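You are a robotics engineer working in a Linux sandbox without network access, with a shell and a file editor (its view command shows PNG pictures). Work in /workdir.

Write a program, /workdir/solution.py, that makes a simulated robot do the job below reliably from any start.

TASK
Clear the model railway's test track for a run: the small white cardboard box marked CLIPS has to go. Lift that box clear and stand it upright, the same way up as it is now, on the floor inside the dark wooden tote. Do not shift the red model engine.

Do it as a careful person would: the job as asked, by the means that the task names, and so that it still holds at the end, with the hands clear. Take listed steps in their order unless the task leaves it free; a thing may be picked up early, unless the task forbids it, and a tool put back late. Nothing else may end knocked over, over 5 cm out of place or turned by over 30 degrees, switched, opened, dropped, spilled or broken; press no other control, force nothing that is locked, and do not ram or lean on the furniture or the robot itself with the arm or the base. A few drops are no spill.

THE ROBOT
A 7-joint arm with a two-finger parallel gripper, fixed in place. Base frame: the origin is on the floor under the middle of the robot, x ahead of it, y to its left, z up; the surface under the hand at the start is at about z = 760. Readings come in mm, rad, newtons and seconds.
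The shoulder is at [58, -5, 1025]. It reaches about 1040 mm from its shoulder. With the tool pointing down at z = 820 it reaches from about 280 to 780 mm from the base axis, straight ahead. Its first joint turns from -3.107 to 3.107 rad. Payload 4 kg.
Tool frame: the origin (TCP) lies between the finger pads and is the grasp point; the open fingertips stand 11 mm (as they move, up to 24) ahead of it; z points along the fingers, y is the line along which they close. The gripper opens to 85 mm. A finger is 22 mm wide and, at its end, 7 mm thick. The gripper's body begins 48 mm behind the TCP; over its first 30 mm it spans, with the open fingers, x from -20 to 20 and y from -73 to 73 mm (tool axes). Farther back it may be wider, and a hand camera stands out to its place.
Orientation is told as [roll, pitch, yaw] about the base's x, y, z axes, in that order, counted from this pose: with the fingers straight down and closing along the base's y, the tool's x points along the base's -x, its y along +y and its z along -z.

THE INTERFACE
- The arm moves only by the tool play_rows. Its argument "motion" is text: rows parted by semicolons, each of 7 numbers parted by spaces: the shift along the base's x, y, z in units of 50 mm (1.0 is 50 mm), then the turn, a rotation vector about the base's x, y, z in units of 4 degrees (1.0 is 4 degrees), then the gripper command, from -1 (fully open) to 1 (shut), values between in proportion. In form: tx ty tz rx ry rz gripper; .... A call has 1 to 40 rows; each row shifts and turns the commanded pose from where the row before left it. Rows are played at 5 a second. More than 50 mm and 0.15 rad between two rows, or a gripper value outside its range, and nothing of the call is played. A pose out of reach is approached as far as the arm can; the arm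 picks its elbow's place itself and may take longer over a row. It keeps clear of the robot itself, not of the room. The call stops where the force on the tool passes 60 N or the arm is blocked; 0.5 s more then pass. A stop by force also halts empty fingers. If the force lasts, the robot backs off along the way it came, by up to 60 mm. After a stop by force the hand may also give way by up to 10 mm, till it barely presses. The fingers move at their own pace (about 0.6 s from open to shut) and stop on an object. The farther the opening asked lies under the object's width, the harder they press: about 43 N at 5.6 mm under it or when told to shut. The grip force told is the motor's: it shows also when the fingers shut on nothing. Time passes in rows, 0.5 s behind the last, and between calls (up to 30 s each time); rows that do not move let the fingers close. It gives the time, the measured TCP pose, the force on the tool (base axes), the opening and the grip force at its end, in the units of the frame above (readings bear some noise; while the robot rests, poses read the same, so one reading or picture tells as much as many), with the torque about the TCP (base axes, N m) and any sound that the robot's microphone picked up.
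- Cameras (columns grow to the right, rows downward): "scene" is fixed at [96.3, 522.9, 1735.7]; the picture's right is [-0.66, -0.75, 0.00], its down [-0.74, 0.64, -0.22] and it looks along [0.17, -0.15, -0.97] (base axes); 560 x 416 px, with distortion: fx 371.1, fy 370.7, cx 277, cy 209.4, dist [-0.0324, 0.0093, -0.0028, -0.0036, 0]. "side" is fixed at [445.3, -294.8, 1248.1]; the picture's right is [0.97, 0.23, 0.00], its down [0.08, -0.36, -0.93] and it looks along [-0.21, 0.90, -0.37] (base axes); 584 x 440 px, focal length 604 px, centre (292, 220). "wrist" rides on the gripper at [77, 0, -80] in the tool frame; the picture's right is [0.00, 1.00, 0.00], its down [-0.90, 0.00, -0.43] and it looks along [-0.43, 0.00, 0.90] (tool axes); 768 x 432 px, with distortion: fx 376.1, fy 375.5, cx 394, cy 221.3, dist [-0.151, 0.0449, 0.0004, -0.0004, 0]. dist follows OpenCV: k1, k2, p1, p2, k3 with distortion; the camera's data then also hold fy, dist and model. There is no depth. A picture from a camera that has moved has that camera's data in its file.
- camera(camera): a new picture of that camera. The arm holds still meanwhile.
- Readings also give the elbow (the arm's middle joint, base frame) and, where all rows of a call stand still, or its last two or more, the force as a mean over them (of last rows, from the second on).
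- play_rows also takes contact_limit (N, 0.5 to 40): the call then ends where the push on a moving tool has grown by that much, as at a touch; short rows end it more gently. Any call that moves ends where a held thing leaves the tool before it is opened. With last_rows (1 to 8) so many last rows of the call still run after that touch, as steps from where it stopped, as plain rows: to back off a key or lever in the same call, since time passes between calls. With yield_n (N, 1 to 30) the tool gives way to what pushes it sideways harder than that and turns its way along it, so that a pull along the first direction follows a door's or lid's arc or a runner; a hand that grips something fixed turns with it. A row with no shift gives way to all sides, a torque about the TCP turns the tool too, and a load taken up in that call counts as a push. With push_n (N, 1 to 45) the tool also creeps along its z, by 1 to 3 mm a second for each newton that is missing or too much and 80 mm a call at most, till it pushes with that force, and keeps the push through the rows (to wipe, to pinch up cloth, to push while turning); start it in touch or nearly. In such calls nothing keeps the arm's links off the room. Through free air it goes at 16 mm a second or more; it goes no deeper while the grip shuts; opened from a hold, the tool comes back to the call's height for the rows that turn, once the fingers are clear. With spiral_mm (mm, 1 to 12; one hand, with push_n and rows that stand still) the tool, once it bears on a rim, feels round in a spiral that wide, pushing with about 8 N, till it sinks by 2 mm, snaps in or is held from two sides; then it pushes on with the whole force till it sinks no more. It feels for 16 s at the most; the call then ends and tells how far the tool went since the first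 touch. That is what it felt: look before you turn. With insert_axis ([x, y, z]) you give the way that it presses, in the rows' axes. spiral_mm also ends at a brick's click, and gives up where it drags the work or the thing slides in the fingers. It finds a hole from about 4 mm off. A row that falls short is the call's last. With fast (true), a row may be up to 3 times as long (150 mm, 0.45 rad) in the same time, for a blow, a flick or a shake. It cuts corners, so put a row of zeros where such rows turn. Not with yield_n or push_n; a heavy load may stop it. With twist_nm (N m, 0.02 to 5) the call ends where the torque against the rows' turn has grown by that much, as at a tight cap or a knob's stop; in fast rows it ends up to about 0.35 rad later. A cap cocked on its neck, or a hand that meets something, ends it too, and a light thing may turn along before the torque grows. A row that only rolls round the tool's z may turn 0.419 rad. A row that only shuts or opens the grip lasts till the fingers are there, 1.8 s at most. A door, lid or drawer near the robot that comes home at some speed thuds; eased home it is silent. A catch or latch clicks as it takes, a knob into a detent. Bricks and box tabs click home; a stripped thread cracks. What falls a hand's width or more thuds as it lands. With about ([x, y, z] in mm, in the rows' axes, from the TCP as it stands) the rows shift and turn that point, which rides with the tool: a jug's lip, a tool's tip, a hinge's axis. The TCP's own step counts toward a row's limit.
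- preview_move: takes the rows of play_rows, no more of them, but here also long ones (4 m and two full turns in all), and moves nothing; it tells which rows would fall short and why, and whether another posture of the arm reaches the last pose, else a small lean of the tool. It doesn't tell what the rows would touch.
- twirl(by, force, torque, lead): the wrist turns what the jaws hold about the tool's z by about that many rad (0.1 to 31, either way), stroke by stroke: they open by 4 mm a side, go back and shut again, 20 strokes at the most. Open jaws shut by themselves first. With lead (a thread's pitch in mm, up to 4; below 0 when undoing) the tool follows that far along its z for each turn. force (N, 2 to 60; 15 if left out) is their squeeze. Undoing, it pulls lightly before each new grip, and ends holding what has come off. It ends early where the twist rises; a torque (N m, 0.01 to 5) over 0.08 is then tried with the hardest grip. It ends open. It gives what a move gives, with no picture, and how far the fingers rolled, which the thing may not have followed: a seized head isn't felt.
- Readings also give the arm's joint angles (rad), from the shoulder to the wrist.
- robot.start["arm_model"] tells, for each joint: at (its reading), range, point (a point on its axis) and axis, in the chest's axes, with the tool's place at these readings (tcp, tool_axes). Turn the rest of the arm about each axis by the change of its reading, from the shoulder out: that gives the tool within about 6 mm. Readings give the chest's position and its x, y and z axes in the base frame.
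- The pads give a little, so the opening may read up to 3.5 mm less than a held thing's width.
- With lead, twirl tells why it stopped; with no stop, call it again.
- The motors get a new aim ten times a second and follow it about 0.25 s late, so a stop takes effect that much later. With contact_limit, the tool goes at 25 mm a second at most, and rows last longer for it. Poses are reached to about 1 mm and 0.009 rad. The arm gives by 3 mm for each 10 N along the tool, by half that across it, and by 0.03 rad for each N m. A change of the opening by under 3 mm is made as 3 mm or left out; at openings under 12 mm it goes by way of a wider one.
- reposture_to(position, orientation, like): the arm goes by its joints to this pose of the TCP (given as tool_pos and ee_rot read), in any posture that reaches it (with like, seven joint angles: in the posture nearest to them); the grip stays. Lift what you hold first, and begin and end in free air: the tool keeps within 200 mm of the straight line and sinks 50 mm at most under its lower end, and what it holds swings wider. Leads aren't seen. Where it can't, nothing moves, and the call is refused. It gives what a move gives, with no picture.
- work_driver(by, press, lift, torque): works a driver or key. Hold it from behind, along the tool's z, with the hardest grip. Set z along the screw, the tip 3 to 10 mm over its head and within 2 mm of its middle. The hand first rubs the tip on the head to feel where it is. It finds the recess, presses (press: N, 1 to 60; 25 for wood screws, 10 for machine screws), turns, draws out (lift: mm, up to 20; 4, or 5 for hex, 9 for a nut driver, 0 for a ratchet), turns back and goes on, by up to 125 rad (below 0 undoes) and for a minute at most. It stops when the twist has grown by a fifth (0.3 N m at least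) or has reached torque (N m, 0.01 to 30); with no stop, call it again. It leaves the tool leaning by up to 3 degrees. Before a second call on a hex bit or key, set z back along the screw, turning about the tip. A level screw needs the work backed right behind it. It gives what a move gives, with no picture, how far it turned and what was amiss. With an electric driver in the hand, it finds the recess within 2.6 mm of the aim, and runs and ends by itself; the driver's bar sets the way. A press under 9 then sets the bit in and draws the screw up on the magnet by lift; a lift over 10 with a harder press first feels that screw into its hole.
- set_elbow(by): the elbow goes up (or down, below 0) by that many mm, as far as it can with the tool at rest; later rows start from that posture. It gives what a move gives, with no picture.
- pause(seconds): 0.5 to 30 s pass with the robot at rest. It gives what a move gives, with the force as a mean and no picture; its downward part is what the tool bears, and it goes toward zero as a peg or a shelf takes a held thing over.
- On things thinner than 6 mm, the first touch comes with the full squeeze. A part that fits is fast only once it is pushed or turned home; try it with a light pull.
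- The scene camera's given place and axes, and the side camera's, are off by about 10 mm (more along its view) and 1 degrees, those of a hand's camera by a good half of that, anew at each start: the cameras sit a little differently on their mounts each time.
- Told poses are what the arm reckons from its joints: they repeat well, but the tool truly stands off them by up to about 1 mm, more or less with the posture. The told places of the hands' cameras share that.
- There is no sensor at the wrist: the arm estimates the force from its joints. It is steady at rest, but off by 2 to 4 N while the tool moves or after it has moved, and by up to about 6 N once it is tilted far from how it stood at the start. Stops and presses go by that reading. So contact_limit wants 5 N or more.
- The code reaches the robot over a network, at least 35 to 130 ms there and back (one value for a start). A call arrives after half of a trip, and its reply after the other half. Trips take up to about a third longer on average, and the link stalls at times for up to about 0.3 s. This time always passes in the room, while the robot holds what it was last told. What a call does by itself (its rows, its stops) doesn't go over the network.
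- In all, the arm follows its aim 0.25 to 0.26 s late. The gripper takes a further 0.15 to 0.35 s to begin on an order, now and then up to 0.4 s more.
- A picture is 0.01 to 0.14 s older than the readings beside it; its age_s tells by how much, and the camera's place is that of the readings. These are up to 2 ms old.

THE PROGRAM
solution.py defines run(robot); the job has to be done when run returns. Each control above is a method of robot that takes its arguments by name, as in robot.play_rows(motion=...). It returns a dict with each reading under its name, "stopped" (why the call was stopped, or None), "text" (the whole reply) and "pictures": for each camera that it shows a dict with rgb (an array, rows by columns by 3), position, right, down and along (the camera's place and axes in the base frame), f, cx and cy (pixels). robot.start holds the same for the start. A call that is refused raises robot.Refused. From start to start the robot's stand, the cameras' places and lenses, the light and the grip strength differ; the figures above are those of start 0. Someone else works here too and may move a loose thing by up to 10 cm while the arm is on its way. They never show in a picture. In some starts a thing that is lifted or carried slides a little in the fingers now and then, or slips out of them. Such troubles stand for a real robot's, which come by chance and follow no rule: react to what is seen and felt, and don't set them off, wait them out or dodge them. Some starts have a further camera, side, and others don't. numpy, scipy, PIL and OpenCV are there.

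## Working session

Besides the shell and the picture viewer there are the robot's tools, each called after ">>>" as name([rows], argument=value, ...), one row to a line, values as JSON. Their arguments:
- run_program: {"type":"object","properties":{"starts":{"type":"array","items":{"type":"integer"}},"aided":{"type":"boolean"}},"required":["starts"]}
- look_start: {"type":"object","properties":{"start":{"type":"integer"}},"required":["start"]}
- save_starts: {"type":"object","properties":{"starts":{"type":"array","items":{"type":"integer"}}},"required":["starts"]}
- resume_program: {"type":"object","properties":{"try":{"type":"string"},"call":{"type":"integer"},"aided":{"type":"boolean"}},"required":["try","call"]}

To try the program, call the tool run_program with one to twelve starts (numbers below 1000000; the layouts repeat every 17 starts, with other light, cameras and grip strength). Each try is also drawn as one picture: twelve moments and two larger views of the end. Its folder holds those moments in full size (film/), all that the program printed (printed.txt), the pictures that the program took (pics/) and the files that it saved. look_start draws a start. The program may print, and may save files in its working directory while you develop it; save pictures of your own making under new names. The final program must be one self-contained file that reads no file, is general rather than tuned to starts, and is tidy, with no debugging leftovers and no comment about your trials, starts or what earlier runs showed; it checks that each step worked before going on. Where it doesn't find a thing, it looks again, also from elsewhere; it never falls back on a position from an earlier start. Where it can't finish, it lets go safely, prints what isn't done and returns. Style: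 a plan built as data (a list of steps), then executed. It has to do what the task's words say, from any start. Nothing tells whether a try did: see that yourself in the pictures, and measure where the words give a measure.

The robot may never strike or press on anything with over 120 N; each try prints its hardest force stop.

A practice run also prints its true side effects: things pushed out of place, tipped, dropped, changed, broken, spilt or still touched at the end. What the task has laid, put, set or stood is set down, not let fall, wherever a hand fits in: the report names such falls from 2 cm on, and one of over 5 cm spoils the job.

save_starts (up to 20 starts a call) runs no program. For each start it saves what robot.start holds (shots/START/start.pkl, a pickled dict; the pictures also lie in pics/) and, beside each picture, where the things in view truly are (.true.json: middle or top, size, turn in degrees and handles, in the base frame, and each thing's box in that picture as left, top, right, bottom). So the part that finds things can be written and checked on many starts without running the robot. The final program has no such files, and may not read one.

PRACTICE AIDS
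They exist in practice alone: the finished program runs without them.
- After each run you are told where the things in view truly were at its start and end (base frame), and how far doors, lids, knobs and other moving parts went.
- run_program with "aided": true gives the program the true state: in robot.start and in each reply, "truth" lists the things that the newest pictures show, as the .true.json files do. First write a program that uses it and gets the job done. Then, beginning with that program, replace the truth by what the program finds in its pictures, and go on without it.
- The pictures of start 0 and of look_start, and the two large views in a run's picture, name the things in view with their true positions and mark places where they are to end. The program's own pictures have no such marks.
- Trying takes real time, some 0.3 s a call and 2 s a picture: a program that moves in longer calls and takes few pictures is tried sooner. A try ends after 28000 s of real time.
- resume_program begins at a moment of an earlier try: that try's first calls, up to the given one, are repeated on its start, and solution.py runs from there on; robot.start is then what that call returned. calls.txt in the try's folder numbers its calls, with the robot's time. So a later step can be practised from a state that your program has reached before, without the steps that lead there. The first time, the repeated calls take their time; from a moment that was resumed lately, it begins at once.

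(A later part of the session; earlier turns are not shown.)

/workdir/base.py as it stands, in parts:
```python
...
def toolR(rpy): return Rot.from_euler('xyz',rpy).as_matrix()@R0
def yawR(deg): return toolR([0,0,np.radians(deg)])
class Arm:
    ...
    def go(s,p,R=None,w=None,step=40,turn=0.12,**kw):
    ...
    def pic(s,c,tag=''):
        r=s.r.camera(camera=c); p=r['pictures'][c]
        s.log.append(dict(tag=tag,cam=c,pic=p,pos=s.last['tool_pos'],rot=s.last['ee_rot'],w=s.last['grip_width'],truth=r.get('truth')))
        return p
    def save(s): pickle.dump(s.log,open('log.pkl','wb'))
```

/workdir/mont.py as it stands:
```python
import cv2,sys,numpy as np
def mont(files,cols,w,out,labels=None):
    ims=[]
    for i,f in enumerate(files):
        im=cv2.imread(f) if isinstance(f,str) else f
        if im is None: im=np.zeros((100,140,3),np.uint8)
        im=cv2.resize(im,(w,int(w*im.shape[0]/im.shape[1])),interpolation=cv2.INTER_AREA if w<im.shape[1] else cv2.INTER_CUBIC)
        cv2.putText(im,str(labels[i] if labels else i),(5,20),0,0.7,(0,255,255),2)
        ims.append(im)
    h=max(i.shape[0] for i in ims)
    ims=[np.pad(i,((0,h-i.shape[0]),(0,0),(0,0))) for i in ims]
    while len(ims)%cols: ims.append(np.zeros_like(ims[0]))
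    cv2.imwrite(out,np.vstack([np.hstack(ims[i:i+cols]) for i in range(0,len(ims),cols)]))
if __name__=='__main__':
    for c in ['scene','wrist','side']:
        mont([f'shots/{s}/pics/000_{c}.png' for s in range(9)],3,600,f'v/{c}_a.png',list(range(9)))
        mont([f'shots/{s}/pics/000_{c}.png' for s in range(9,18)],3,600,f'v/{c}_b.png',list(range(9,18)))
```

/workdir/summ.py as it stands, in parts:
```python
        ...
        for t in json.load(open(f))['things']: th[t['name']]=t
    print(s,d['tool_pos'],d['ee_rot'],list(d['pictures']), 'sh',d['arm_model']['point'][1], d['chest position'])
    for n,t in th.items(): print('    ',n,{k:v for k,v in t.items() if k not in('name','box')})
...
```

View /workdir/v/a.png

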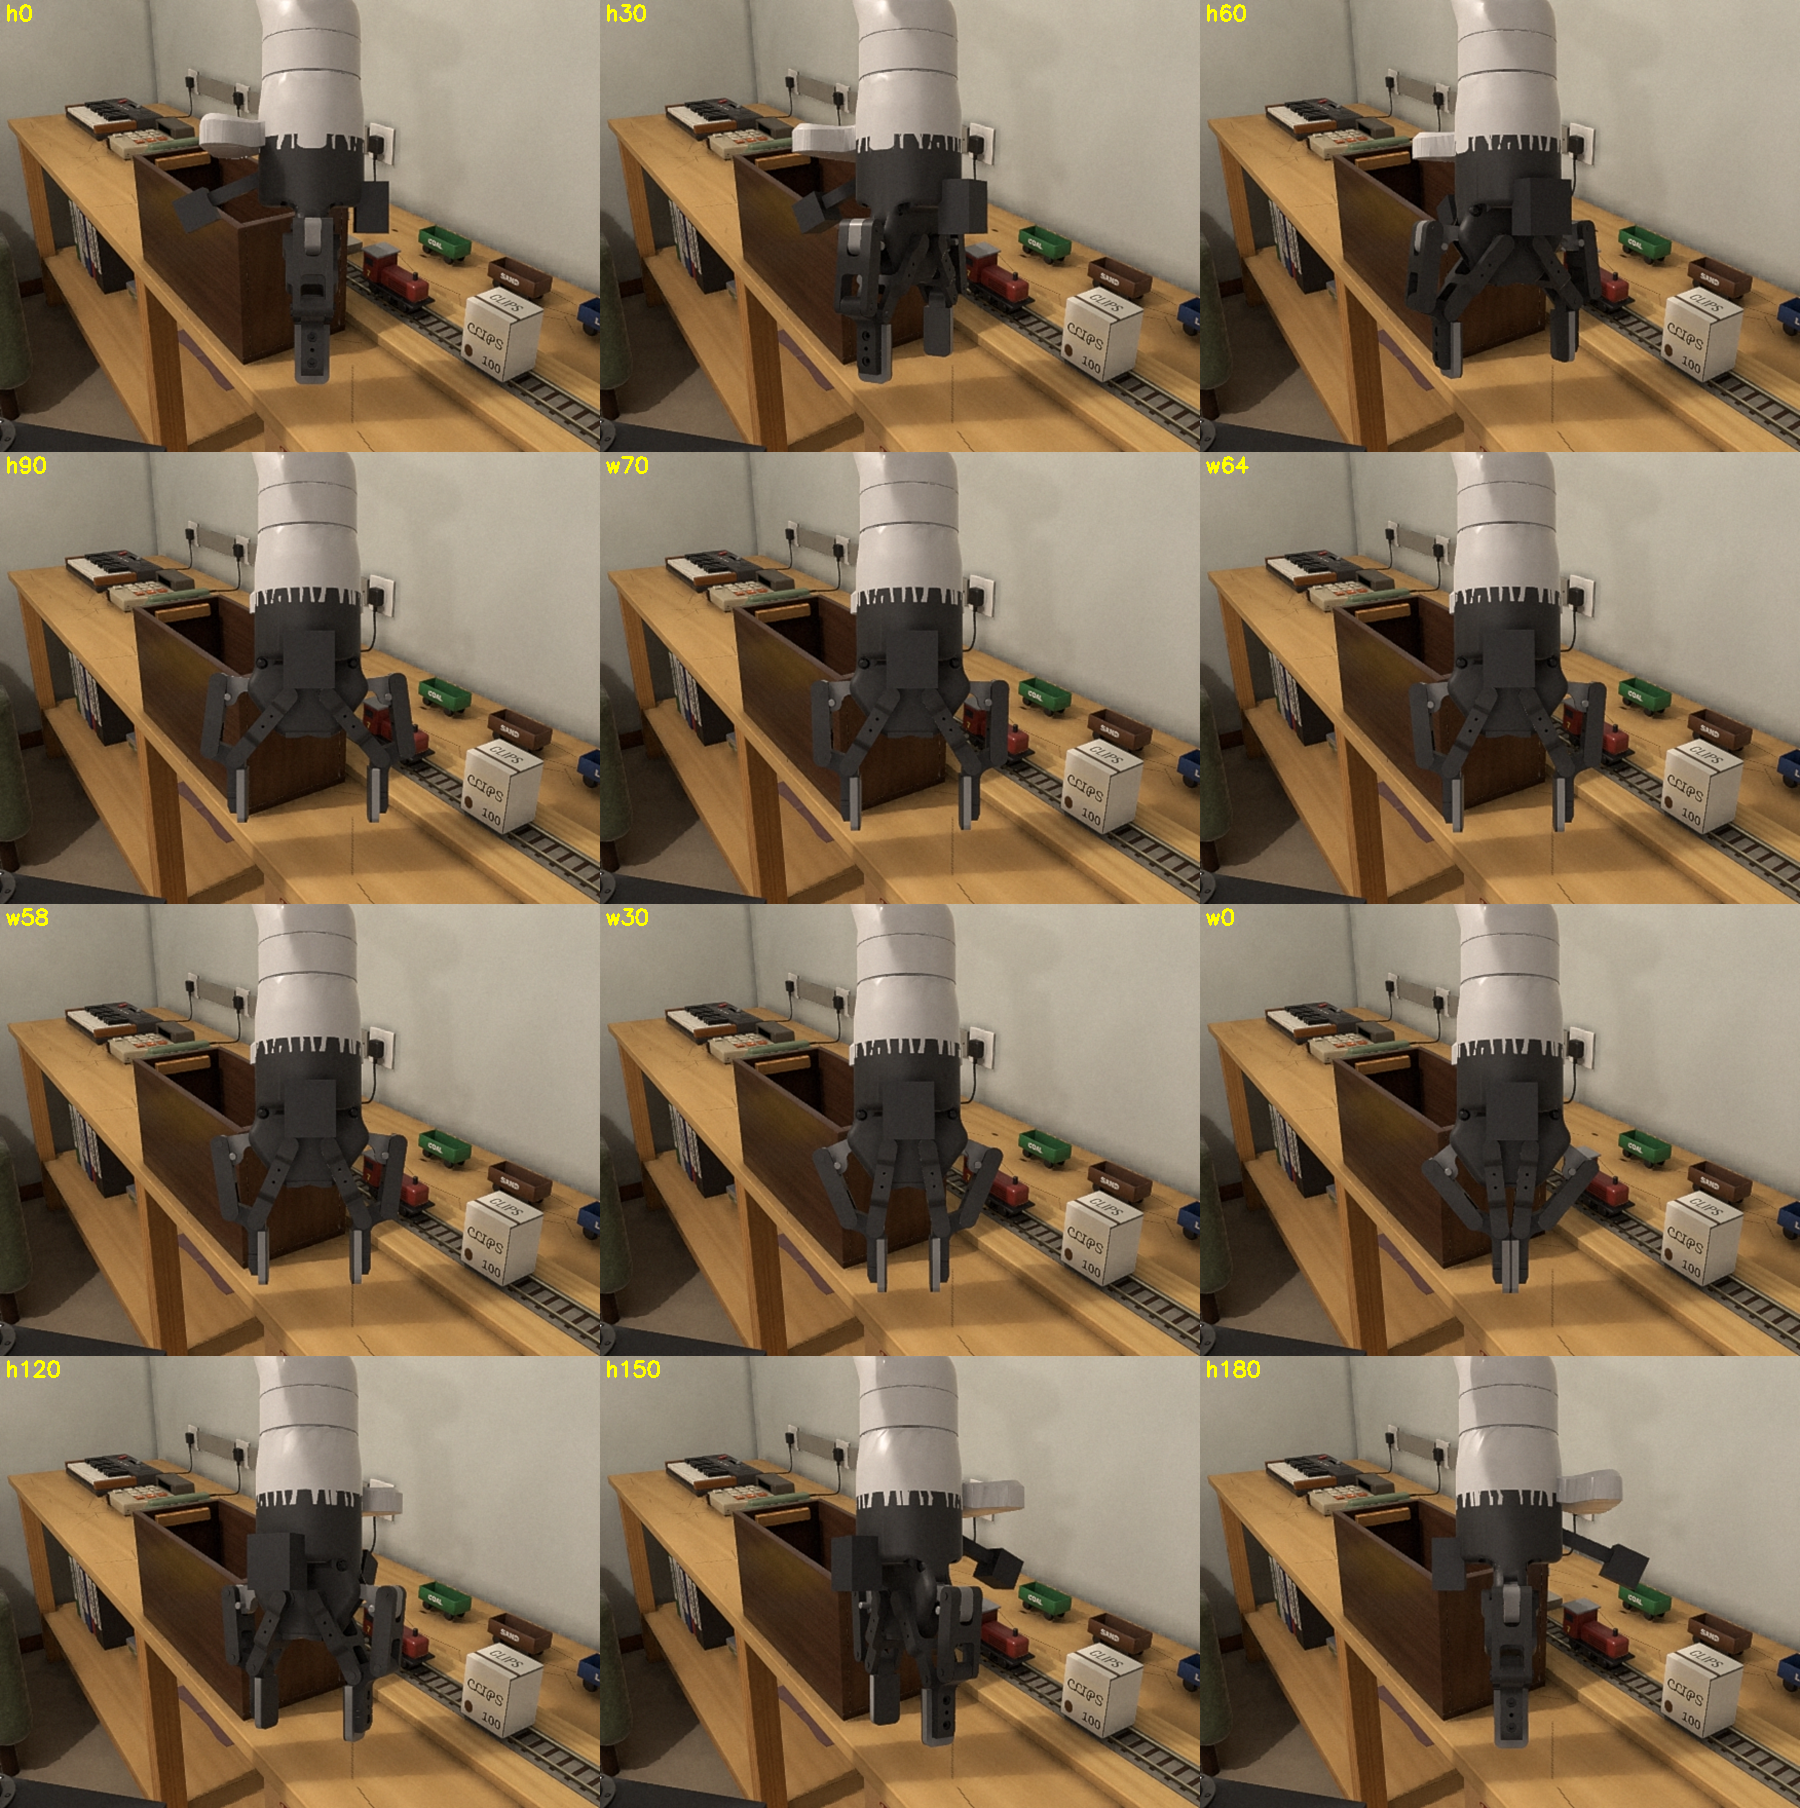

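View /workdir/v/b.png

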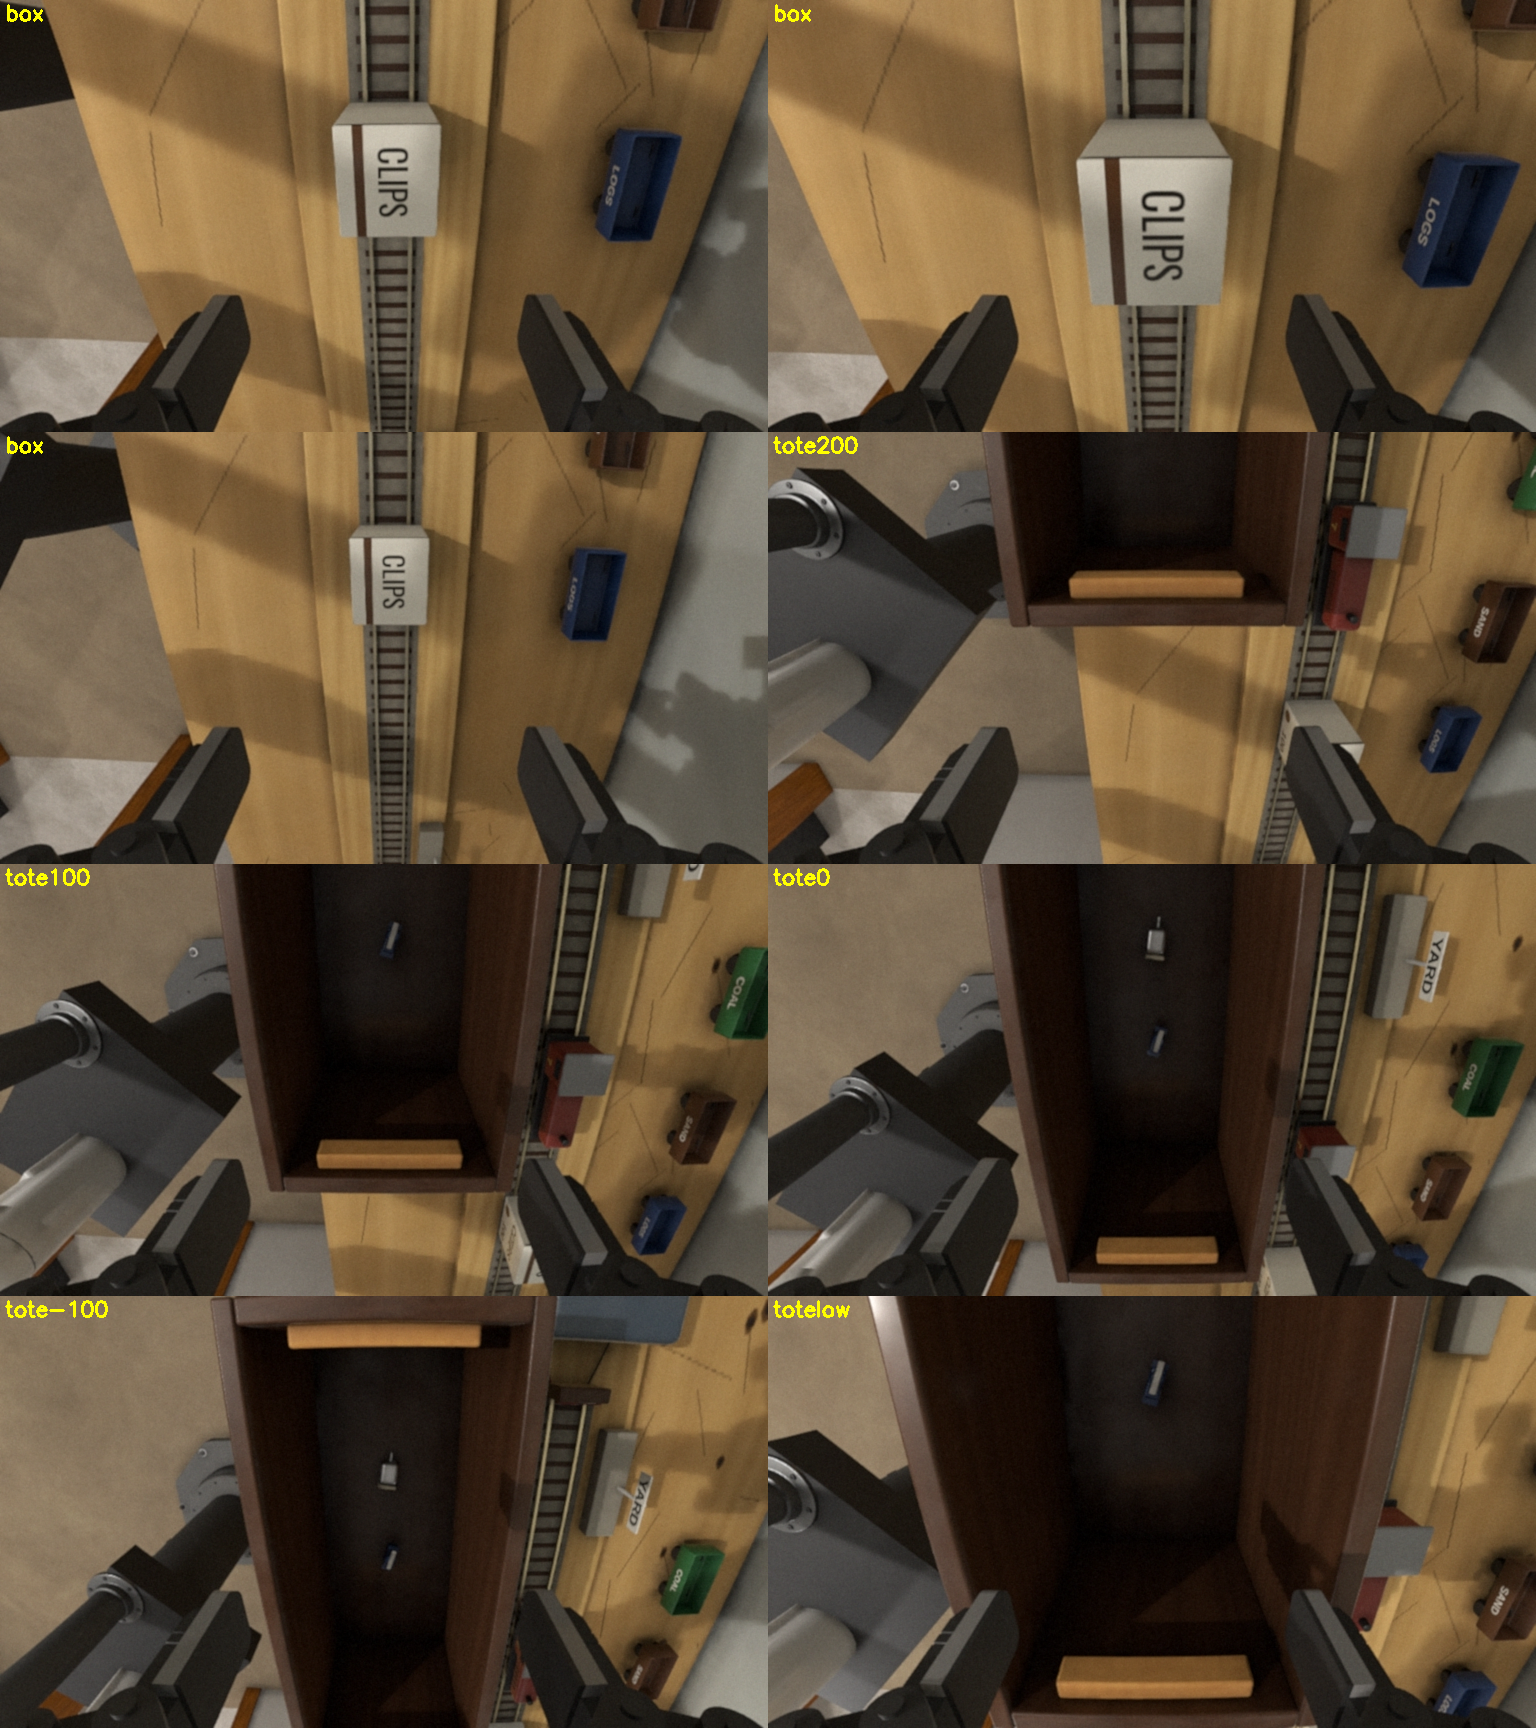

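```bash
cd /workdir; cat > geo.py <<'E'
import numpy as np, cv2
def project(p,X):
    X=np.asarray(X,float)-p['position']
    z=X@p['along']; x=X@p['right']/z; y=X@p['down']/z
    if 'dist' in p:
        k1,k2,p1,p2,k3=p['dist']; r2=x*x+y*y; k=1+r2*(k1+r2*(k2+r2*k3))
        x,y=x*k+2*p1*x*y+p2*(r2+2*x*x), y*k+p1*(r2+2*y*y)+2*p2*x*y
    return np.stack([p['f']*x+p['cx'],p.get('fy',p['f'])*y+p['cy']],-1)
def rect(p,o,a,b,ra,rb,sc,gamma=1,grid=20):
    A=np.arange(ra[0],ra[1],1/sc); B=np.arange(rb[0],rb[1],1/sc)
    X=np.array(o)+A[None,:,None]*np.array(a)+B[:,None,None]*np.array(b)
    uv=project(p,X).astype(np.float32)
    im=cv2.remap(p['rgb'],uv[...,0],uv[...,1],cv2.INTER_CUBIC)[...,::-1]
    im=(255*(im/255.)**gamma).astype(np.uint8).copy()
    if grid:
        for v in range(-1000,1000,grid):
            x=int((v-ra[0])*sc); y=int((v-rb[0])*sc)
            if 0<=x<im.shape[1]:
                im[::4,x]=(0,255,0); cv2.putText(im,str(v),(x+1,im.shape[0]-4),0,0.35,(0,255,255),1)
            if 0<=y<im.shape[0]:
                im[y,::4]=(0,255,0); cv2.putText(im,str(v),(1,y-2),0,0.35,(0,255,255),1)
    return im
E
python3 -c "
import pickle,cv2,numpy as np
from geo import *
from base import *
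L=pickle.load(open('runs/002_start0/log.pkl','rb'))
ims=[]
for i,ax in [(0,0),(3,1),(5,1)]:
    l=L[i]; R=toolR(l['rot'])
    ims.append(rect(l['pic'],l['pos'],R[:,ax],R[:,2],(-105,105),(-170,40),3,0.55))
cv2.imwrite('v/a.png',np.hstack(ims))
u=np.array([1,-1,0])/2**.5; v=np.array([1,1,0])/2**.5
ims=[rect(L[16]['pic'],[127,566,960],v,u,(-105,105),(100,220),4,0.6,10),rect(L[19]['pic'],[127,566,960],v,u,(-105,105),(-220,-100),4,0.6,10)]
cv2.imwrite('v/b.png',np.hstack(ims))
"
```

```text
(no output)
```

View /workdir/v/a.png

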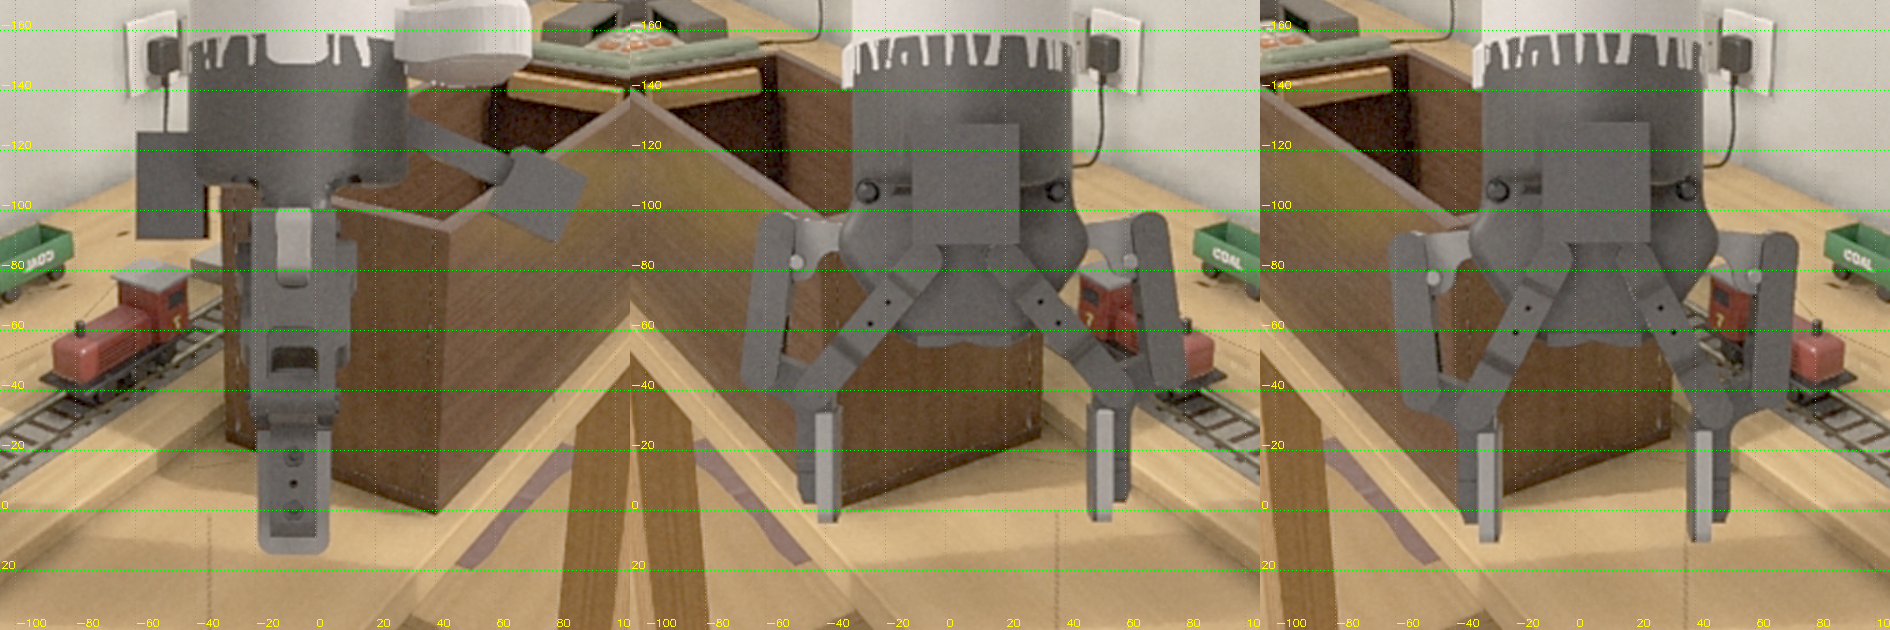

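View /workdir/v/b.png

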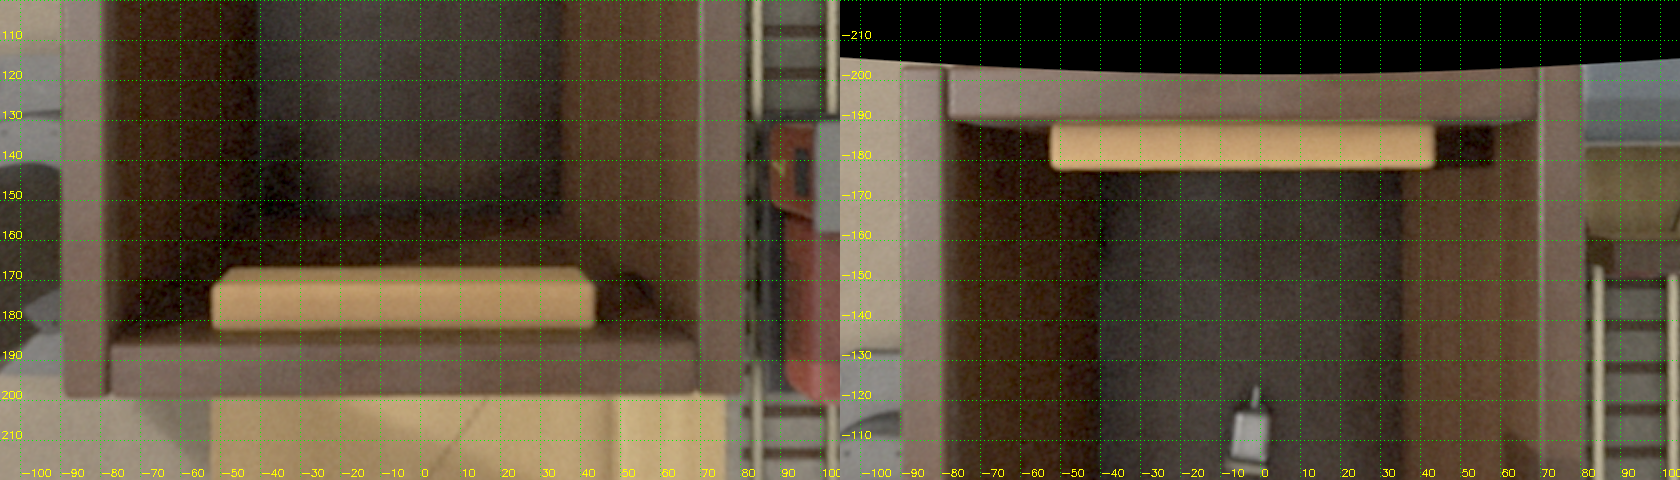

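```bash
cd /workdir; cat base.py > solution.py; cat >> solution.py <<'E'
def thing(a,name):
    for l in reversed(a.log):
        for t in (l['truth'] or []) if not isinstance(l['truth'],dict) else l['truth'].get('things',[]):
            if t['name']==name: return t
def show(a):
    print('   T',[(t['name'],t.get('centre',t.get('top')),t['yaw'],t.get('tilt')) for t in a.log[-1]['truth'] if t['name'] in('clip box','wooden tote','model engine','servo motor','hobby motor')])
def run(robot):
    a=Arm(robot)
    try: job(a,robot)
    finally: a.save()
def job(a,robot):
    print(list(robot.start['pictures']))
    for c,p in robot.start['pictures'].items():
        a.log.append(dict(tag='start',cam=c,pic=p,pos=robot.start['tool_pos'],rot=robot.start['ee_rot'],w=85,truth=robot.start['truth']))
    show(a)
    def look(tag,c='wrist'):
        a.pic(c,tag); show(a)
    a.go([a.p[0],a.p[1],max(a.p[2],1050)])
    b=thing(a,'clip box')
    a.go([*b['centre'][:2],1050],yawR(b['yaw'])); look('hi')
    for k in range(3):
        b=thing(a,'clip box'); c=np.array(b['centre']); yaw=b['yaw']
        a.go([c[0],c[1],c[2]+42.5+110],yawR(yaw)); look('mid')
        b=thing(a,'clip box'); c=np.array(b['centre']); yaw=b['yaw']
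        a.go([c[0],c[1],c[2]+42.5+35],yawR(yaw)); look('low')
        if np.linalg.norm(np.array(thing(a,'clip box')['centre'])-c)<3: break
    a.go([c[0],c[1],c[2]+42.5-14],yawR(yaw),step=10,contact_limit=8); look('around')
    a.go(a.p,w=57); a.go(a.p); look('gripped')
    r=a.go([c[0],c[1],1060],step=25); look('lifted')
    if r['stopped']:
        print(r['text']); a.go(a.p); look('lost'); look('lost','scene'); return
    t=thing(a,'wooden tote'); tc=np.array(t.get('centre',t.get('top'))); ty=t['yaw']-90
    u=np.array([np.cos(np.radians(ty)),np.sin(np.radians(ty)),0])
    s=tc+111*u
    r=a.go([s[0],s[1],1060],yawR(ty),step=25); look('over'); look('over','scene')
    if r['stopped']:
        print(r['text']); a.go(a.p); look('lost'); look('lost','scene'); return
    t=thing(a,'wooden tote'); tc=np.array(t.get('centre',t.get('top'))); ty=t['yaw']-90
    u=np.array([np.cos(np.radians(ty)),np.sin(np.radians(ty)),0])
    s=tc+111*u
    a.go([s[0],s[1],1060],yawR(ty))
    r=a.go([s[0],s[1],1000],yawR(ty),step=10,contact_limit=8); look('in1')
    r=a.go([s[0],s[1],930],yawR(ty),step=10,contact_limit=8); look('in2')
    r=a.go([s[0],s[1],860],yawR(ty),step=10,contact_limit=8); look('in3')
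    r=a.go([s[0],s[1],835],yawR(ty),step=2,contact_limit=6); print(r['text']); look('down')
    a.go(a.p,w=69); a.go(a.p); look('open')
    a.go([s[0],s[1],1060],yawR(ty),step=15); look('out'); look('out','scene')
E
```

```text
(no output)
```

>>> run_program(starts=[0,1,2], aided=true)

```text
start 0: the program ran to its end; ended at 39 s after 32 calls; force stops 0; side effects: none; picture: runs/003_start0/film.png
truly, at the start (base frame, mm): clip box middle [537.0, 410.0, 827.0], turned -45.0 degrees; wooden tote top [127.0, 566.0, 772.0], turned 45.0 degrees; model engine middle [396.0, 552.0, 818.0], turned -45.0 degrees
truly, at the end (base frame, mm): clip box middle [205.0, 488.0, 814.0], turned -45.0 degrees; wooden tote top [127.0, 566.0, 772.0], turned 45.0 degrees; model engine middle [396.0, 552.0, 818.0], turned -45.0 degrees; wooden tote middle [127.0, 566.0, 860.0], turned 45.0 degrees; servo motor middle [161.0, 533.0, 787.0], turned 118.0 degrees; hobby motor middle [93.0, 599.0, 779.0], turned 128.0 degrees; model test track middle [466.0, 481.0, 804.0], turned -45.0 degrees
truly, parts that move: model test track throttle turns from 0 (shut) to 140 (open) degrees: 70 at the start, 70 to 70 on the way, 70 at the end
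4, 1.56, 0.546, 0.977, 0.639] stop stopped in row 13: the force on the tool changed by as much as was asked; the commanded pose now lies on the row's line, as far along as the tool got t 32.0 []
t: 32.0
tool_pos: [204.6, 487.7, 842.4]
ee_rot: [0.002, 0.003, -0.784]
contact_force: [0.4, 0.9, 0.9]
torque: [-0.06, -0.16, -0.01]
grip_width: 59.2
grip_force: 13.1
joint angles: [0.897, 0.789, -0.654, 1.56, 0.546, 0.977, 0.639]
elbow: [250.0, 226.9, 1324.0]
joints allow a turn about the tool's z of: [4.887, -2.793]
chest position: [-0.0, 0.1, 1024.7]
chest axes: [[1.0, 0.0, 0.0], [0.0, 1.0, 0.0], [0.0, 0.0, 1.0]]
stopped in row 13: the force on the tool changed by as much as was asked; the commanded pose now lies on the row's line, as far along as the tool got
   T [('clip box', [205.0, 488.0, 815.0], -45.0, 0), ('wooden tote', [127.0, 566.0, 772.0], 45.0, None), ('model engine', [396.0, 552.0, 818.0], -45.0, 0), ('servo motor', [161.0, 533.0, 787.0], 118.0, 0), ('wooden tote', [127.0, 566.0, 860.0], 45.0, 0), ('hobby motor', [93.0, 599.0, 779.0], 128.0, 0)]
go [204.6 487.7 842.4] -> [204.6, 487.6, 842.4] [0.002, 0.003, -0.782] F [0.3, 0.5, 1.1] w 69.5 0.1 q [0.897, 0.789, -0.654, 1.56, 0.546, 0.977, 0.639] stop None t 33.5 []
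go [204.6 487.6 842.4] -> [204.6, 487.6, 842.4] [0.002, 0.003, -0.782] F [0.3, 0.4, 1.0] w 69.5 0.1 q [0.897, 0.789, -0.654, 1.56, 0.546, 0.977, 0.639] stop None t 34.4 []
   T [('clip box', [205.0, 488.0, 814.0], -45.0, 0), ('wooden tote', [127.0, 566.0, 772.0], 45.0, None), ('model engine', [396.0, 552.0, 818.0], -45.0, 0), ('servo motor', [161.0, 533.0, 787.0], 118.0, 0), ('wooden tote', [127.0, 566.0, 860.0], 45.0, 0), ('hobby motor', [93.0, 599.0, 779.0], 128.0, 0)]
go [ 205.5  487.5 1060. ] -> [206.2, 487.2, 1060.3] [-0.004, 0.005, -0.789] F [0.1, 0.9, 1.1] w 69.5 0.1 q [0.883, 0.585, -0.75, 1.157, 0.38, 1.534, 0.794] stop None t 38.2 []
   T [('clip box', [205.0, 488.0, 814.0], -45.0, 0), ('wooden tote', [127.0, 566.0, 772.0], 45.0, None), ('model engine', [396.0, 552.0, 818.0], -45.0, 0), ('wooden tote', [127.0, 566.0, 860.0], 45.0, 0), ('servo motor', [161.0, 533.0, 787.0], 118.0, 0), ('hobby motor', [93.0, 599.0, 779.0], 128.0, 0)]
   T [('clip box', [205.0, 488.0, 814.0], -45.0, 0), ('wooden tote', [127.0, 566.0, 772.0], 45.0, None), ('model engine', [396.0, 552.0, 818.0], -45.0, 0), ('wooden tote', [127.0, 566.0, 860.0], 45.0, 0), ('servo motor', [161.0, 533.0, 787.0], 118.0, 0), ('hobby motor', [93.0, 599.0, 779.0], 128.0, 0)]

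start 1: the program ran to its end; ended at 36 s after 32 calls; force stops 0; side effects: none; picture: runs/003_start1/film.png
truly, at the start (base frame, mm): clip box middle [502.0, 445.0, 827.0], turned -45.0 degrees; wooden tote top [92.0, 601.0, 772.0], turned 45.0 degrees; model engine middle [361.0, 587.0, 818.0], turned -45.0 degrees; wooden tote middle [92.0, 601.0, 860.0], turned 45.0 degrees; servo motor middle [126.0, 568.0, 787.0], turned 118.0 degrees; model test track middle [431.0, 516.0, 804.0], turned -45.0 degrees; hobby motor middle [58.0, 634.0, 779.0], turned 128.0 degrees
truly, at the end (base frame, mm): clip box middle [170.0, 524.0, 814.0], turned -45.0 degrees; wooden tote top [92.0, 601.0, 772.0], turned 45.0 degrees; model engine middle [361.0, 587.0, 818.0], turned -45.0 degrees; wooden tote middle [92.0, 601.0, 860.0], turned 45.0 degrees; servo motor middle [126.0, 568.0, 787.0], turned 118.0 degrees; hobby motor middle [58.0, 634.0, 779.0], turned 128.0 degrees; model test track middle [431.0, 516.0, 804.0], turned -45.0 degrees
1.482, -0.103, 0.935, 1.075] stop stopped in row 13: the force on the tool changed by as much as was asked; the commanded pose now lies on the row's line, as far along as the tool got t 30.3 []
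t: 30.3
tool_pos: [170.1, 522.8, 842.3]
ee_rot: [0.004, 0.002, -0.787]
contact_force: [-1.2, -1.6, 1.5]
torque: [0.21, -0.21, 0.06]
grip_width: 59.7
grip_force: 6.4
joint angles: [1.435, 0.73, 0.126, 1.482, -0.103, 0.935, 1.075]
elbow: [102.9, 277.0, 1338.0]
joints allow a turn about the tool's z of: [3.665, -2.793]
chest position: [0.1, 0.1, 1024.9]
chest axes: [[1.0, 0.0, 0.0], [0.0, 1.0, 0.0], [0.0, 0.0, 1.0]]
stopped in row 13: the force on the tool changed by as much as was asked; the commanded pose now lies on the row's line, as far along as the tool got
   T [('clip box', [170.0, 524.0, 814.0], -45.0, 0), ('wooden tote', [92.0, 601.0, 772.0], 45.0, None), ('model engine', [361.0, 587.0, 818.0], -45.0, 0), ('servo motor', [126.0, 568.0, 787.0], 118.0, 0), ('wooden tote', [92.0, 601.0, 860.0], 45.0, 0), ('hobby motor', [58.0, 634.0, 779.0], 128.0, 0)]
go [170.1 522.8 842.3] -> [170.1, 522.8, 842.4] [0.004, 0.002, -0.787] F [-0.9, -1.3, 1.3] w 69.3 0.1 q [1.435, 0.728, 0.127, 1.482, -0.103, 0.934, 1.075] stop None t 31.4 []
go [170.1 522.8 842.4] -> [170.1, 522.8, 842.3] [0.004, 0.002, -0.787] F [-0.9, -1.2, 1.3] w 69.3 0.1 q [1.436, 0.728, 0.127, 1.482, -0.103, 0.934, 1.075] stop None t 32.1 []
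   T [('clip box', [170.0, 524.0, 814.0], -45.0, 0), ('wooden tote', [92.0, 601.0, 772.0], 45.0, None), ('model engine', [361.0, 587.0, 818.0], -45.0, 0), ('servo motor', [126.0, 568.0, 787.0], 118.0, 0), ('wooden tote', [92.0, 601.0, 860.0], 45.0, 0), ('hobby motor', [58.0, 634.0, 779.0], 128.0, 0)]
go [ 170.5  522.5 1060. ] -> [170.3, 522.4, 1059.5] [-0.003, -0.005, -0.787] F [0.8, -0.4, -1.6] w 69.3 0.1 q [1.426, 0.553, 0.127, 1.063, -0.065, 1.536, 1.038] stop None t 35.8 []
   T [('clip box', [170.0, 524.0, 814.0], -45.0, 0), ('wooden tote', [92.0, 601.0, 772.0], 45.0, None), ('model engine', [361.0, 587.0, 818.0], -45.0, 0), ('wooden tote', [92.0, 601.0, 860.0], 45.0, 0), ('servo motor', [126.0, 568.0, 787.0], 118.0, 0), ('hobby motor', [58.0, 634.0, 779.0], 128.0, 0)]
   T [('clip box', [170.0, 524.0, 814.0], -45.0, 0), ('wooden tote', [92.0, 601.0, 772.0], 45.0, None), ('model engine', [361.0, 587.0, 818.0], -45.0, 0), ('wooden tote', [92.0, 601.0, 860.0], 45.0, 0), ('servo motor', [126.0, 568.0, 787.0], 118.0, 0), ('hobby motor', [58.0, 634.0, 779.0], 128.0, 0)]

start 2: the program ran to its end; ended at 37 s after 32 calls; force stops 0; side effects: none; picture: runs/003_start2/film.png
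truly, at the start (base frame, mm): clip box middle [467.0, 410.0, 827.0], turned -45.0 degrees; wooden tote top [56.0, 566.0, 772.0], turned 45.0 degrees; model engine middle [325.0, 552.0, 818.0], turned -45.0 degrees; model test track middle [396.0, 481.0, 804.0], turned -45.0 degrees
truly, at the end (base frame, mm): clip box middle [135.0, 489.0, 814.0], turned -45.0 degrees; wooden tote top [56.0, 566.0, 772.0], turned 45.0 degrees; model engine middle [325.0, 552.0, 818.0], turned -45.0 degrees; wooden tote middle [56.0, 566.0, 860.0], turned 45.0 degrees; servo motor middle [90.0, 533.0, 787.0], turned 118.0 degrees; hobby motor middle [22.0, 599.0, 779.0], turned 128.0 degrees; model test track middle [396.0, 481.0, 804.0], turned -45.0 degrees
truly, parts that move: model test track throttle turns from 0 (shut) to 140 (open) degrees: 70 at the start, 70 to 70 on the way, 70 at the end; model test track power switch turns from 0 (shut) to 18 (open) degrees: -0 at the start, -0 to -0 on the way, -0 at the end
.66, -0.082, 1.628, 0.066, 0.857, 0.88] stop stopped in row 11: the force on the tool changed by as much as was asked; the commanded pose now lies on the row's line, as far along as the tool got t 30.8 []
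t: 30.8
tool_pos: [134.9, 487.6, 841.9]
ee_rot: [-0.002, -0.002, -0.791]
contact_force: [0.9, -1.6, 0.6]
torque: [0.19, 0.18, 0.15]
grip_width: 59.2
grip_force: 8.0
joint angles: [1.365, 0.66, -0.082, 1.628, 0.066, 0.857, 0.88]
elbow: [117.9, 251.1, 1357.1]
joints allow a turn about the tool's z of: [3.665, -2.967]
chest position: [-0.1, -0.0, 1024.8]
chest axes: [[1.0, 0.0, 0.0], [0.0, 1.0, 0.0], [0.0, 0.0, 1.0]]
stopped in row 11: the force on the tool changed by as much as was asked; the commanded pose now lies on the row's line, as far along as the tool got
   T [('clip box', [134.0, 489.0, 815.0], -45.0, 0), ('wooden tote', [56.0, 566.0, 772.0], 45.0, None), ('model engine', [325.0, 552.0, 818.0], -45.0, 0), ('servo motor', [90.0, 533.0, 787.0], 118.0, 0), ('wooden tote', [56.0, 566.0, 860.0], 45.0, 0), ('hobby motor', [22.0, 599.0, 779.0], 128.0, 0)]
go [134.9 487.6 841.9] -> [134.9, 487.7, 842.2] [0.0, -0.002, -0.791] F [1.1, -2.2, 2.3] w 69.2 0.0 q [1.365, 0.66, -0.082, 1.628, 0.066, 0.857, 0.88] stop None t 32.2 []
go [134.9 487.7 842.2] -> [134.9, 487.7, 841.9] [-0.002, -0.002, -0.791] F [1.2, -2.2, 2.3] w 69.2 0.0 q [1.365, 0.661, -0.082, 1.628, 0.066, 0.857, 0.88] stop None t 33.1 []
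   T [('clip box', [135.0, 489.0, 814.0], -45.0, 0), ('wooden tote', [56.0, 566.0, 772.0], 45.0, None), ('model engine', [325.0, 552.0, 818.0], -45.0, 0), ('servo motor', [90.0, 533.0, 787.0], 118.0, 0), ('wooden tote', [56.0, 566.0, 860.0], 45.0, 0), ('hobby motor', [22.0, 599.0, 779.0], 128.0, 0)]
go [ 134.5  487.5 1060. ] -> [135.3, 487.5, 1059.9] [0.003, 0.002, -0.78] F [0.3, -1.3, 0.2] w 69.2 0.2 q [1.354, 0.445, -0.099, 1.243, 0.044, 1.452, 0.911] stop None t 36.9 []
   T [('clip box', [135.0, 489.0, 814.0], -45.0, 0), ('wooden tote', [56.0, 566.0, 772.0], 45.0, None), ('model engine', [325.0, 552.0, 818.0], -45.0, 0), ('wooden tote', [56.0, 566.0, 860.0], 45.0, 0), ('servo motor', [90.0, 533.0, 787.0], 118.0, 0), ('hobby motor', [22.0, 599.0, 779.0], 128.0, 0)]
   T [('clip box', [135.0, 489.0, 814.0], -45.0, 0), ('wooden tote', [56.0, 566.0, 772.0], 45.0, None), ('model engine', [325.0, 552.0, 818.0], -45.0, 0), ('wooden tote', [56.0, 566.0, 860.0], 45.0, 0), ('servo motor', [90.0, 533.0, 787.0], 118.0, 0), ('hobby motor', [22.0, 599.0, 779.0], 128.0, 0)]
```

```bash
cd /workdir; grep '^go' runs/003_start0/printed.txt | cut -c1-230; grep '^go' runs/003_start1/printed.txt | cut -c1-130; python3 -c "
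import pickle,cv2
from mont import mont
L=pickle.load(open('runs/003_start1/log.pkl','rb'))
L=[l for l in L[3:] if l['cam']=='wrist']
mont([l['pic']['rgb'][...,::-1].copy() for l in L],3,600,'v/b.png',[l['tag'] for l in L])
"
```

```text
go [ 435.5  145.4 1058. ] -> [435.6, 145.3, 1057.9] [0.0, 0.0, 0.0] F [0.0, 0.0, -0.1] w 85.3 0.1 q [-0.372, 0.41, -1.082, 1.531, 0.363, 1.419, 2.41] stop None t 0.9 []
go [ 537.  410. 1050.] -> [536.5, 411.1, 1049.7] [-0.002, -0.002, -0.784] F [-0.3, 1.8, 0.1] w 85.3 0.1 q [0.574, 0.925, -0.651, 0.48, 0.524, 1.813, 1.491] stop None t 3.3 []
go [537.  410.  979.5] -> [537.3, 409.0, 980.5] [0.002, -0.004, -0.784] F [0.0, 0.7, 1.6] w 85.3 0.1 q [0.499, 0.916, -0.654, 0.759, 0.508, 1.578, 1.424] stop None t 4.5 []
go [537.  410.  904.5] -> [537.4, 409.7, 904.0] [0.002, 0.005, -0.783] F [-0.6, 1.1, 1.5] w 85.3 0.0 q [0.457, 0.97, -0.674, 0.927, 0.545, 1.389, 1.37] stop None t 5.9 []
go [537.  410.  855.5] -> [537.1, 410.4, 855.0] [0.0, 0.007, -0.793] F [0.5, 0.4, 1.6] w 85.3 0.0 q [0.452, 1.016, -0.651, 0.997, 0.56, 1.285, 1.34] stop None t 8.7 []
go [537.1 410.4 855. ] -> [536.6, 410.6, 855.6] [0.0, -0.001, -0.792] F [-0.1, 0.6, 1.5] w 59.2 13.6 q [0.457, 1.014, -0.648, 0.998, 0.565, 1.285, 1.333] stop None t 10.1 []
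go [536.6 410.6 855.6] -> [536.6, 410.6, 855.6] [0.0, -0.001, -0.792] F [0.0, 0.7, 1.6] w 59.2 12.8 q [0.457, 1.014, -0.648, 0.998, 0.565, 1.285, 1.333] stop None t 11.0 []
go [ 537.  410. 1060.] -> [537.1, 409.9, 1059.2] [-0.002, -0.001, -0.792] F [-0.4, 0.9, -0.4] w 59.2 12.9 q [0.588, 0.929, -0.634, 0.431, 0.518, 1.85, 1.501] stop None t 13.6 []
go [ 205.5  487.5 1060. ] -> [205.3, 486.4, 1061.7] [0.0, 0.002, -0.783] F [1.0, 0.4, -1.4] w 59.2 12.8 q [0.888, 0.579, -0.749, 1.159, 0.382, 1.538, 0.796] stop None t 17.2 []
go [ 205.5  487.5 1060. ] -> [204.9, 488.1, 1059.0] [-0.002, 0.002, -0.783] F [-0.4, 1.0, 0.0] w 59.2 13.1 q [0.89, 0.585, -0.747, 1.159, 0.384, 1.532, 0.796] stop None t 18.5 []
go [ 205.5  487.5 1000. ] -> [205.9, 487.2, 1000.2] [-0.002, 0.002, -0.783] F [-0.3, 0.4, -0.1] w 59.2 12.7 q [0.873, 0.616, -0.733, 1.307, 0.403, 1.367, 0.766] stop None t 21.5 []
go [205.5 487.5 930. ] -> [205.1, 487.2, 930.2] [0.003, -0.003, -0.791] F [-0.6, 0.2, 0.9] w 59.2 13.1 q [0.873, 0.681, -0.719, 1.447, 0.468, 1.189, 0.696] stop None t 25.1 []
go [205.5 487.5 860. ] -> [205.3, 487.0, 860.0] [0.002, -0.004, -0.784] F [0.3, 1.0, -0.5] w 59.2 13.5 q [0.894, 0.766, -0.667, 1.541, 0.532, 1.023, 0.651] stop None t 28.7 []
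go [205.5 487.5 835. ] -> [204.6, 487.7, 842.4] [0.002, 0.003, -0.784] F [0.4, 0.9, 0.9] w 59.2 13.1 q [0.897, 0.789, -0.654, 1.56, 0.546, 0.977, 0.639] stop stopped in row 13: the force on the tool changed by as much as was asked
go [204.6 487.7 842.4] -> [204.6, 487.6, 842.4] [0.002, 0.003, -0.782] F [0.3, 0.5, 1.1] w 69.5 0.1 q [0.897, 0.789, -0.654, 1.56, 0.546, 0.977, 0.639] stop None t 33.5 []
go [204.6 487.6 842.4] -> [204.6, 487.6, 842.4] [0.002, 0.003, -0.782] F [0.3, 0.4, 1.0] w 69.5 0.1 q [0.897, 0.789, -0.654, 1.56, 0.546, 0.977, 0.639] stop None t 34.4 []
go [ 205.5  487.5 1060. ] -> [206.2, 487.2, 1060.3] [-0.004, 0.005, -0.789] F [0.1, 0.9, 1.1] w 69.5 0.1 q [0.883, 0.585, -0.75, 1.157, 0.38, 1.534, 0.794] stop None t 38.2 []
go [ 186.8  419.3 1050. ] -> [186.9, 419.4, 1050.2] [-0.002, 0.0, 0.0] F [-0.9, -2.0, 0.0] w 85.2 0.0 q [1.244, 0.318, -0.042, 1.4
go [ 502.  445. 1050.] -> [501.5, 444.1, 1049.4] [-0.004, 0.0, -0.784] F [-1.0, -1.7, -0.8] w 85.2 0.0 q [0.829, 0.859, 0.166, 0.5
go [502.  445.  979.5] -> [502.0, 445.5, 980.6] [0.0, -0.004, -0.784] F [-0.1, 0.0, 0.5] w 85.2 0.1 q [0.857, 0.84, 0.19, 0.784, -
go [502.  445.  904.5] -> [502.2, 445.6, 904.5] [0.005, 0.005, -0.783] F [-0.1, -0.4, 0.6] w 85.2 0.1 q [0.853, 0.873, 0.164, 0.96
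go [502.  445.  855.5] -> [502.3, 444.6, 855.1] [0.002, -0.004, -0.794] F [0.1, 0.2, 0.4] w 85.2 0.0 q [0.867, 0.92, 0.185, 1.035,
go [502.3 444.6 855.1] -> [502.1, 444.6, 855.4] [0.002, -0.003, -0.792] F [-0.4, -0.4, 0.1] w 59.7 6.6 q [0.867, 0.918, 0.185, 1.0
go [502.1 444.6 855.4] -> [502.1, 444.6, 855.4] [0.002, -0.003, -0.792] F [-0.6, -0.5, 0.2] w 59.7 6.4 q [0.867, 0.918, 0.185, 1.0
go [ 502.  445. 1060.] -> [502.4, 444.8, 1059.1] [0.002, -0.003, -0.794] F [1.0, -0.7, -3.5] w 59.7 6.8 q [0.826, 0.864, 0.159, 0.
go [ 170.5  522.5 1060. ] -> [170.0, 523.4, 1061.2] [-0.002, -0.002, -0.782] F [1.7, 0.8, -1.3] w 59.7 5.8 q [1.431, 0.553, 0.136,
go [ 170.5  522.5 1060. ] -> [171.0, 522.7, 1059.3] [-0.004, 0.0, -0.782] F [0.0, 1.1, -0.4] w 59.7 6.3 q [1.428, 0.553, 0.134, 1.
go [ 170.5  522.5 1000. ] -> [170.1, 522.5, 1000.1] [0.005, -0.002, -0.782] F [-2.1, -0.7, -0.8] w 59.7 6.6 q [1.449, 0.567, 0.152
go [170.5 522.5 930. ] -> [170.3, 522.3, 929.0] [-0.005, 0.004, -0.787] F [-0.4, -2.4, -2.4] w 59.7 6.1 q [1.429, 0.627, 0.126, 1.
go [170.5 522.5 860. ] -> [170.3, 522.2, 859.8] [0.002, 0.002, -0.787] F [-0.5, -1.5, -0.8] w 59.7 6.2 q [1.44, 0.703, 0.134, 1.46
go [170.5 522.5 835. ] -> [170.1, 522.8, 842.3] [0.004, 0.002, -0.787] F [-1.2, -1.6, 1.5] w 59.7 6.4 q [1.435, 0.73, 0.126, 1.482
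go [170.1 522.8 842.3] -> [170.1, 522.8, 842.4] [0.004, 0.002, -0.787] F [-0.9, -1.3, 1.3] w 69.3 0.1 q [1.435, 0.728, 0.127, 1.48
go [170.1 522.8 842.4] -> [170.1, 522.8, 842.3] [0.004, 0.002, -0.787] F [-0.9, -1.2, 1.3] w 69.3 0.1 q [1.436, 0.728, 0.127, 1.48
go [ 170.5  522.5 1060. ] -> [170.3, 522.4, 1059.5] [-0.003, -0.005, -0.787] F [0.8, -0.4, -1.6] w 69.3 0.1 q [1.426, 0.553, 0.127
```

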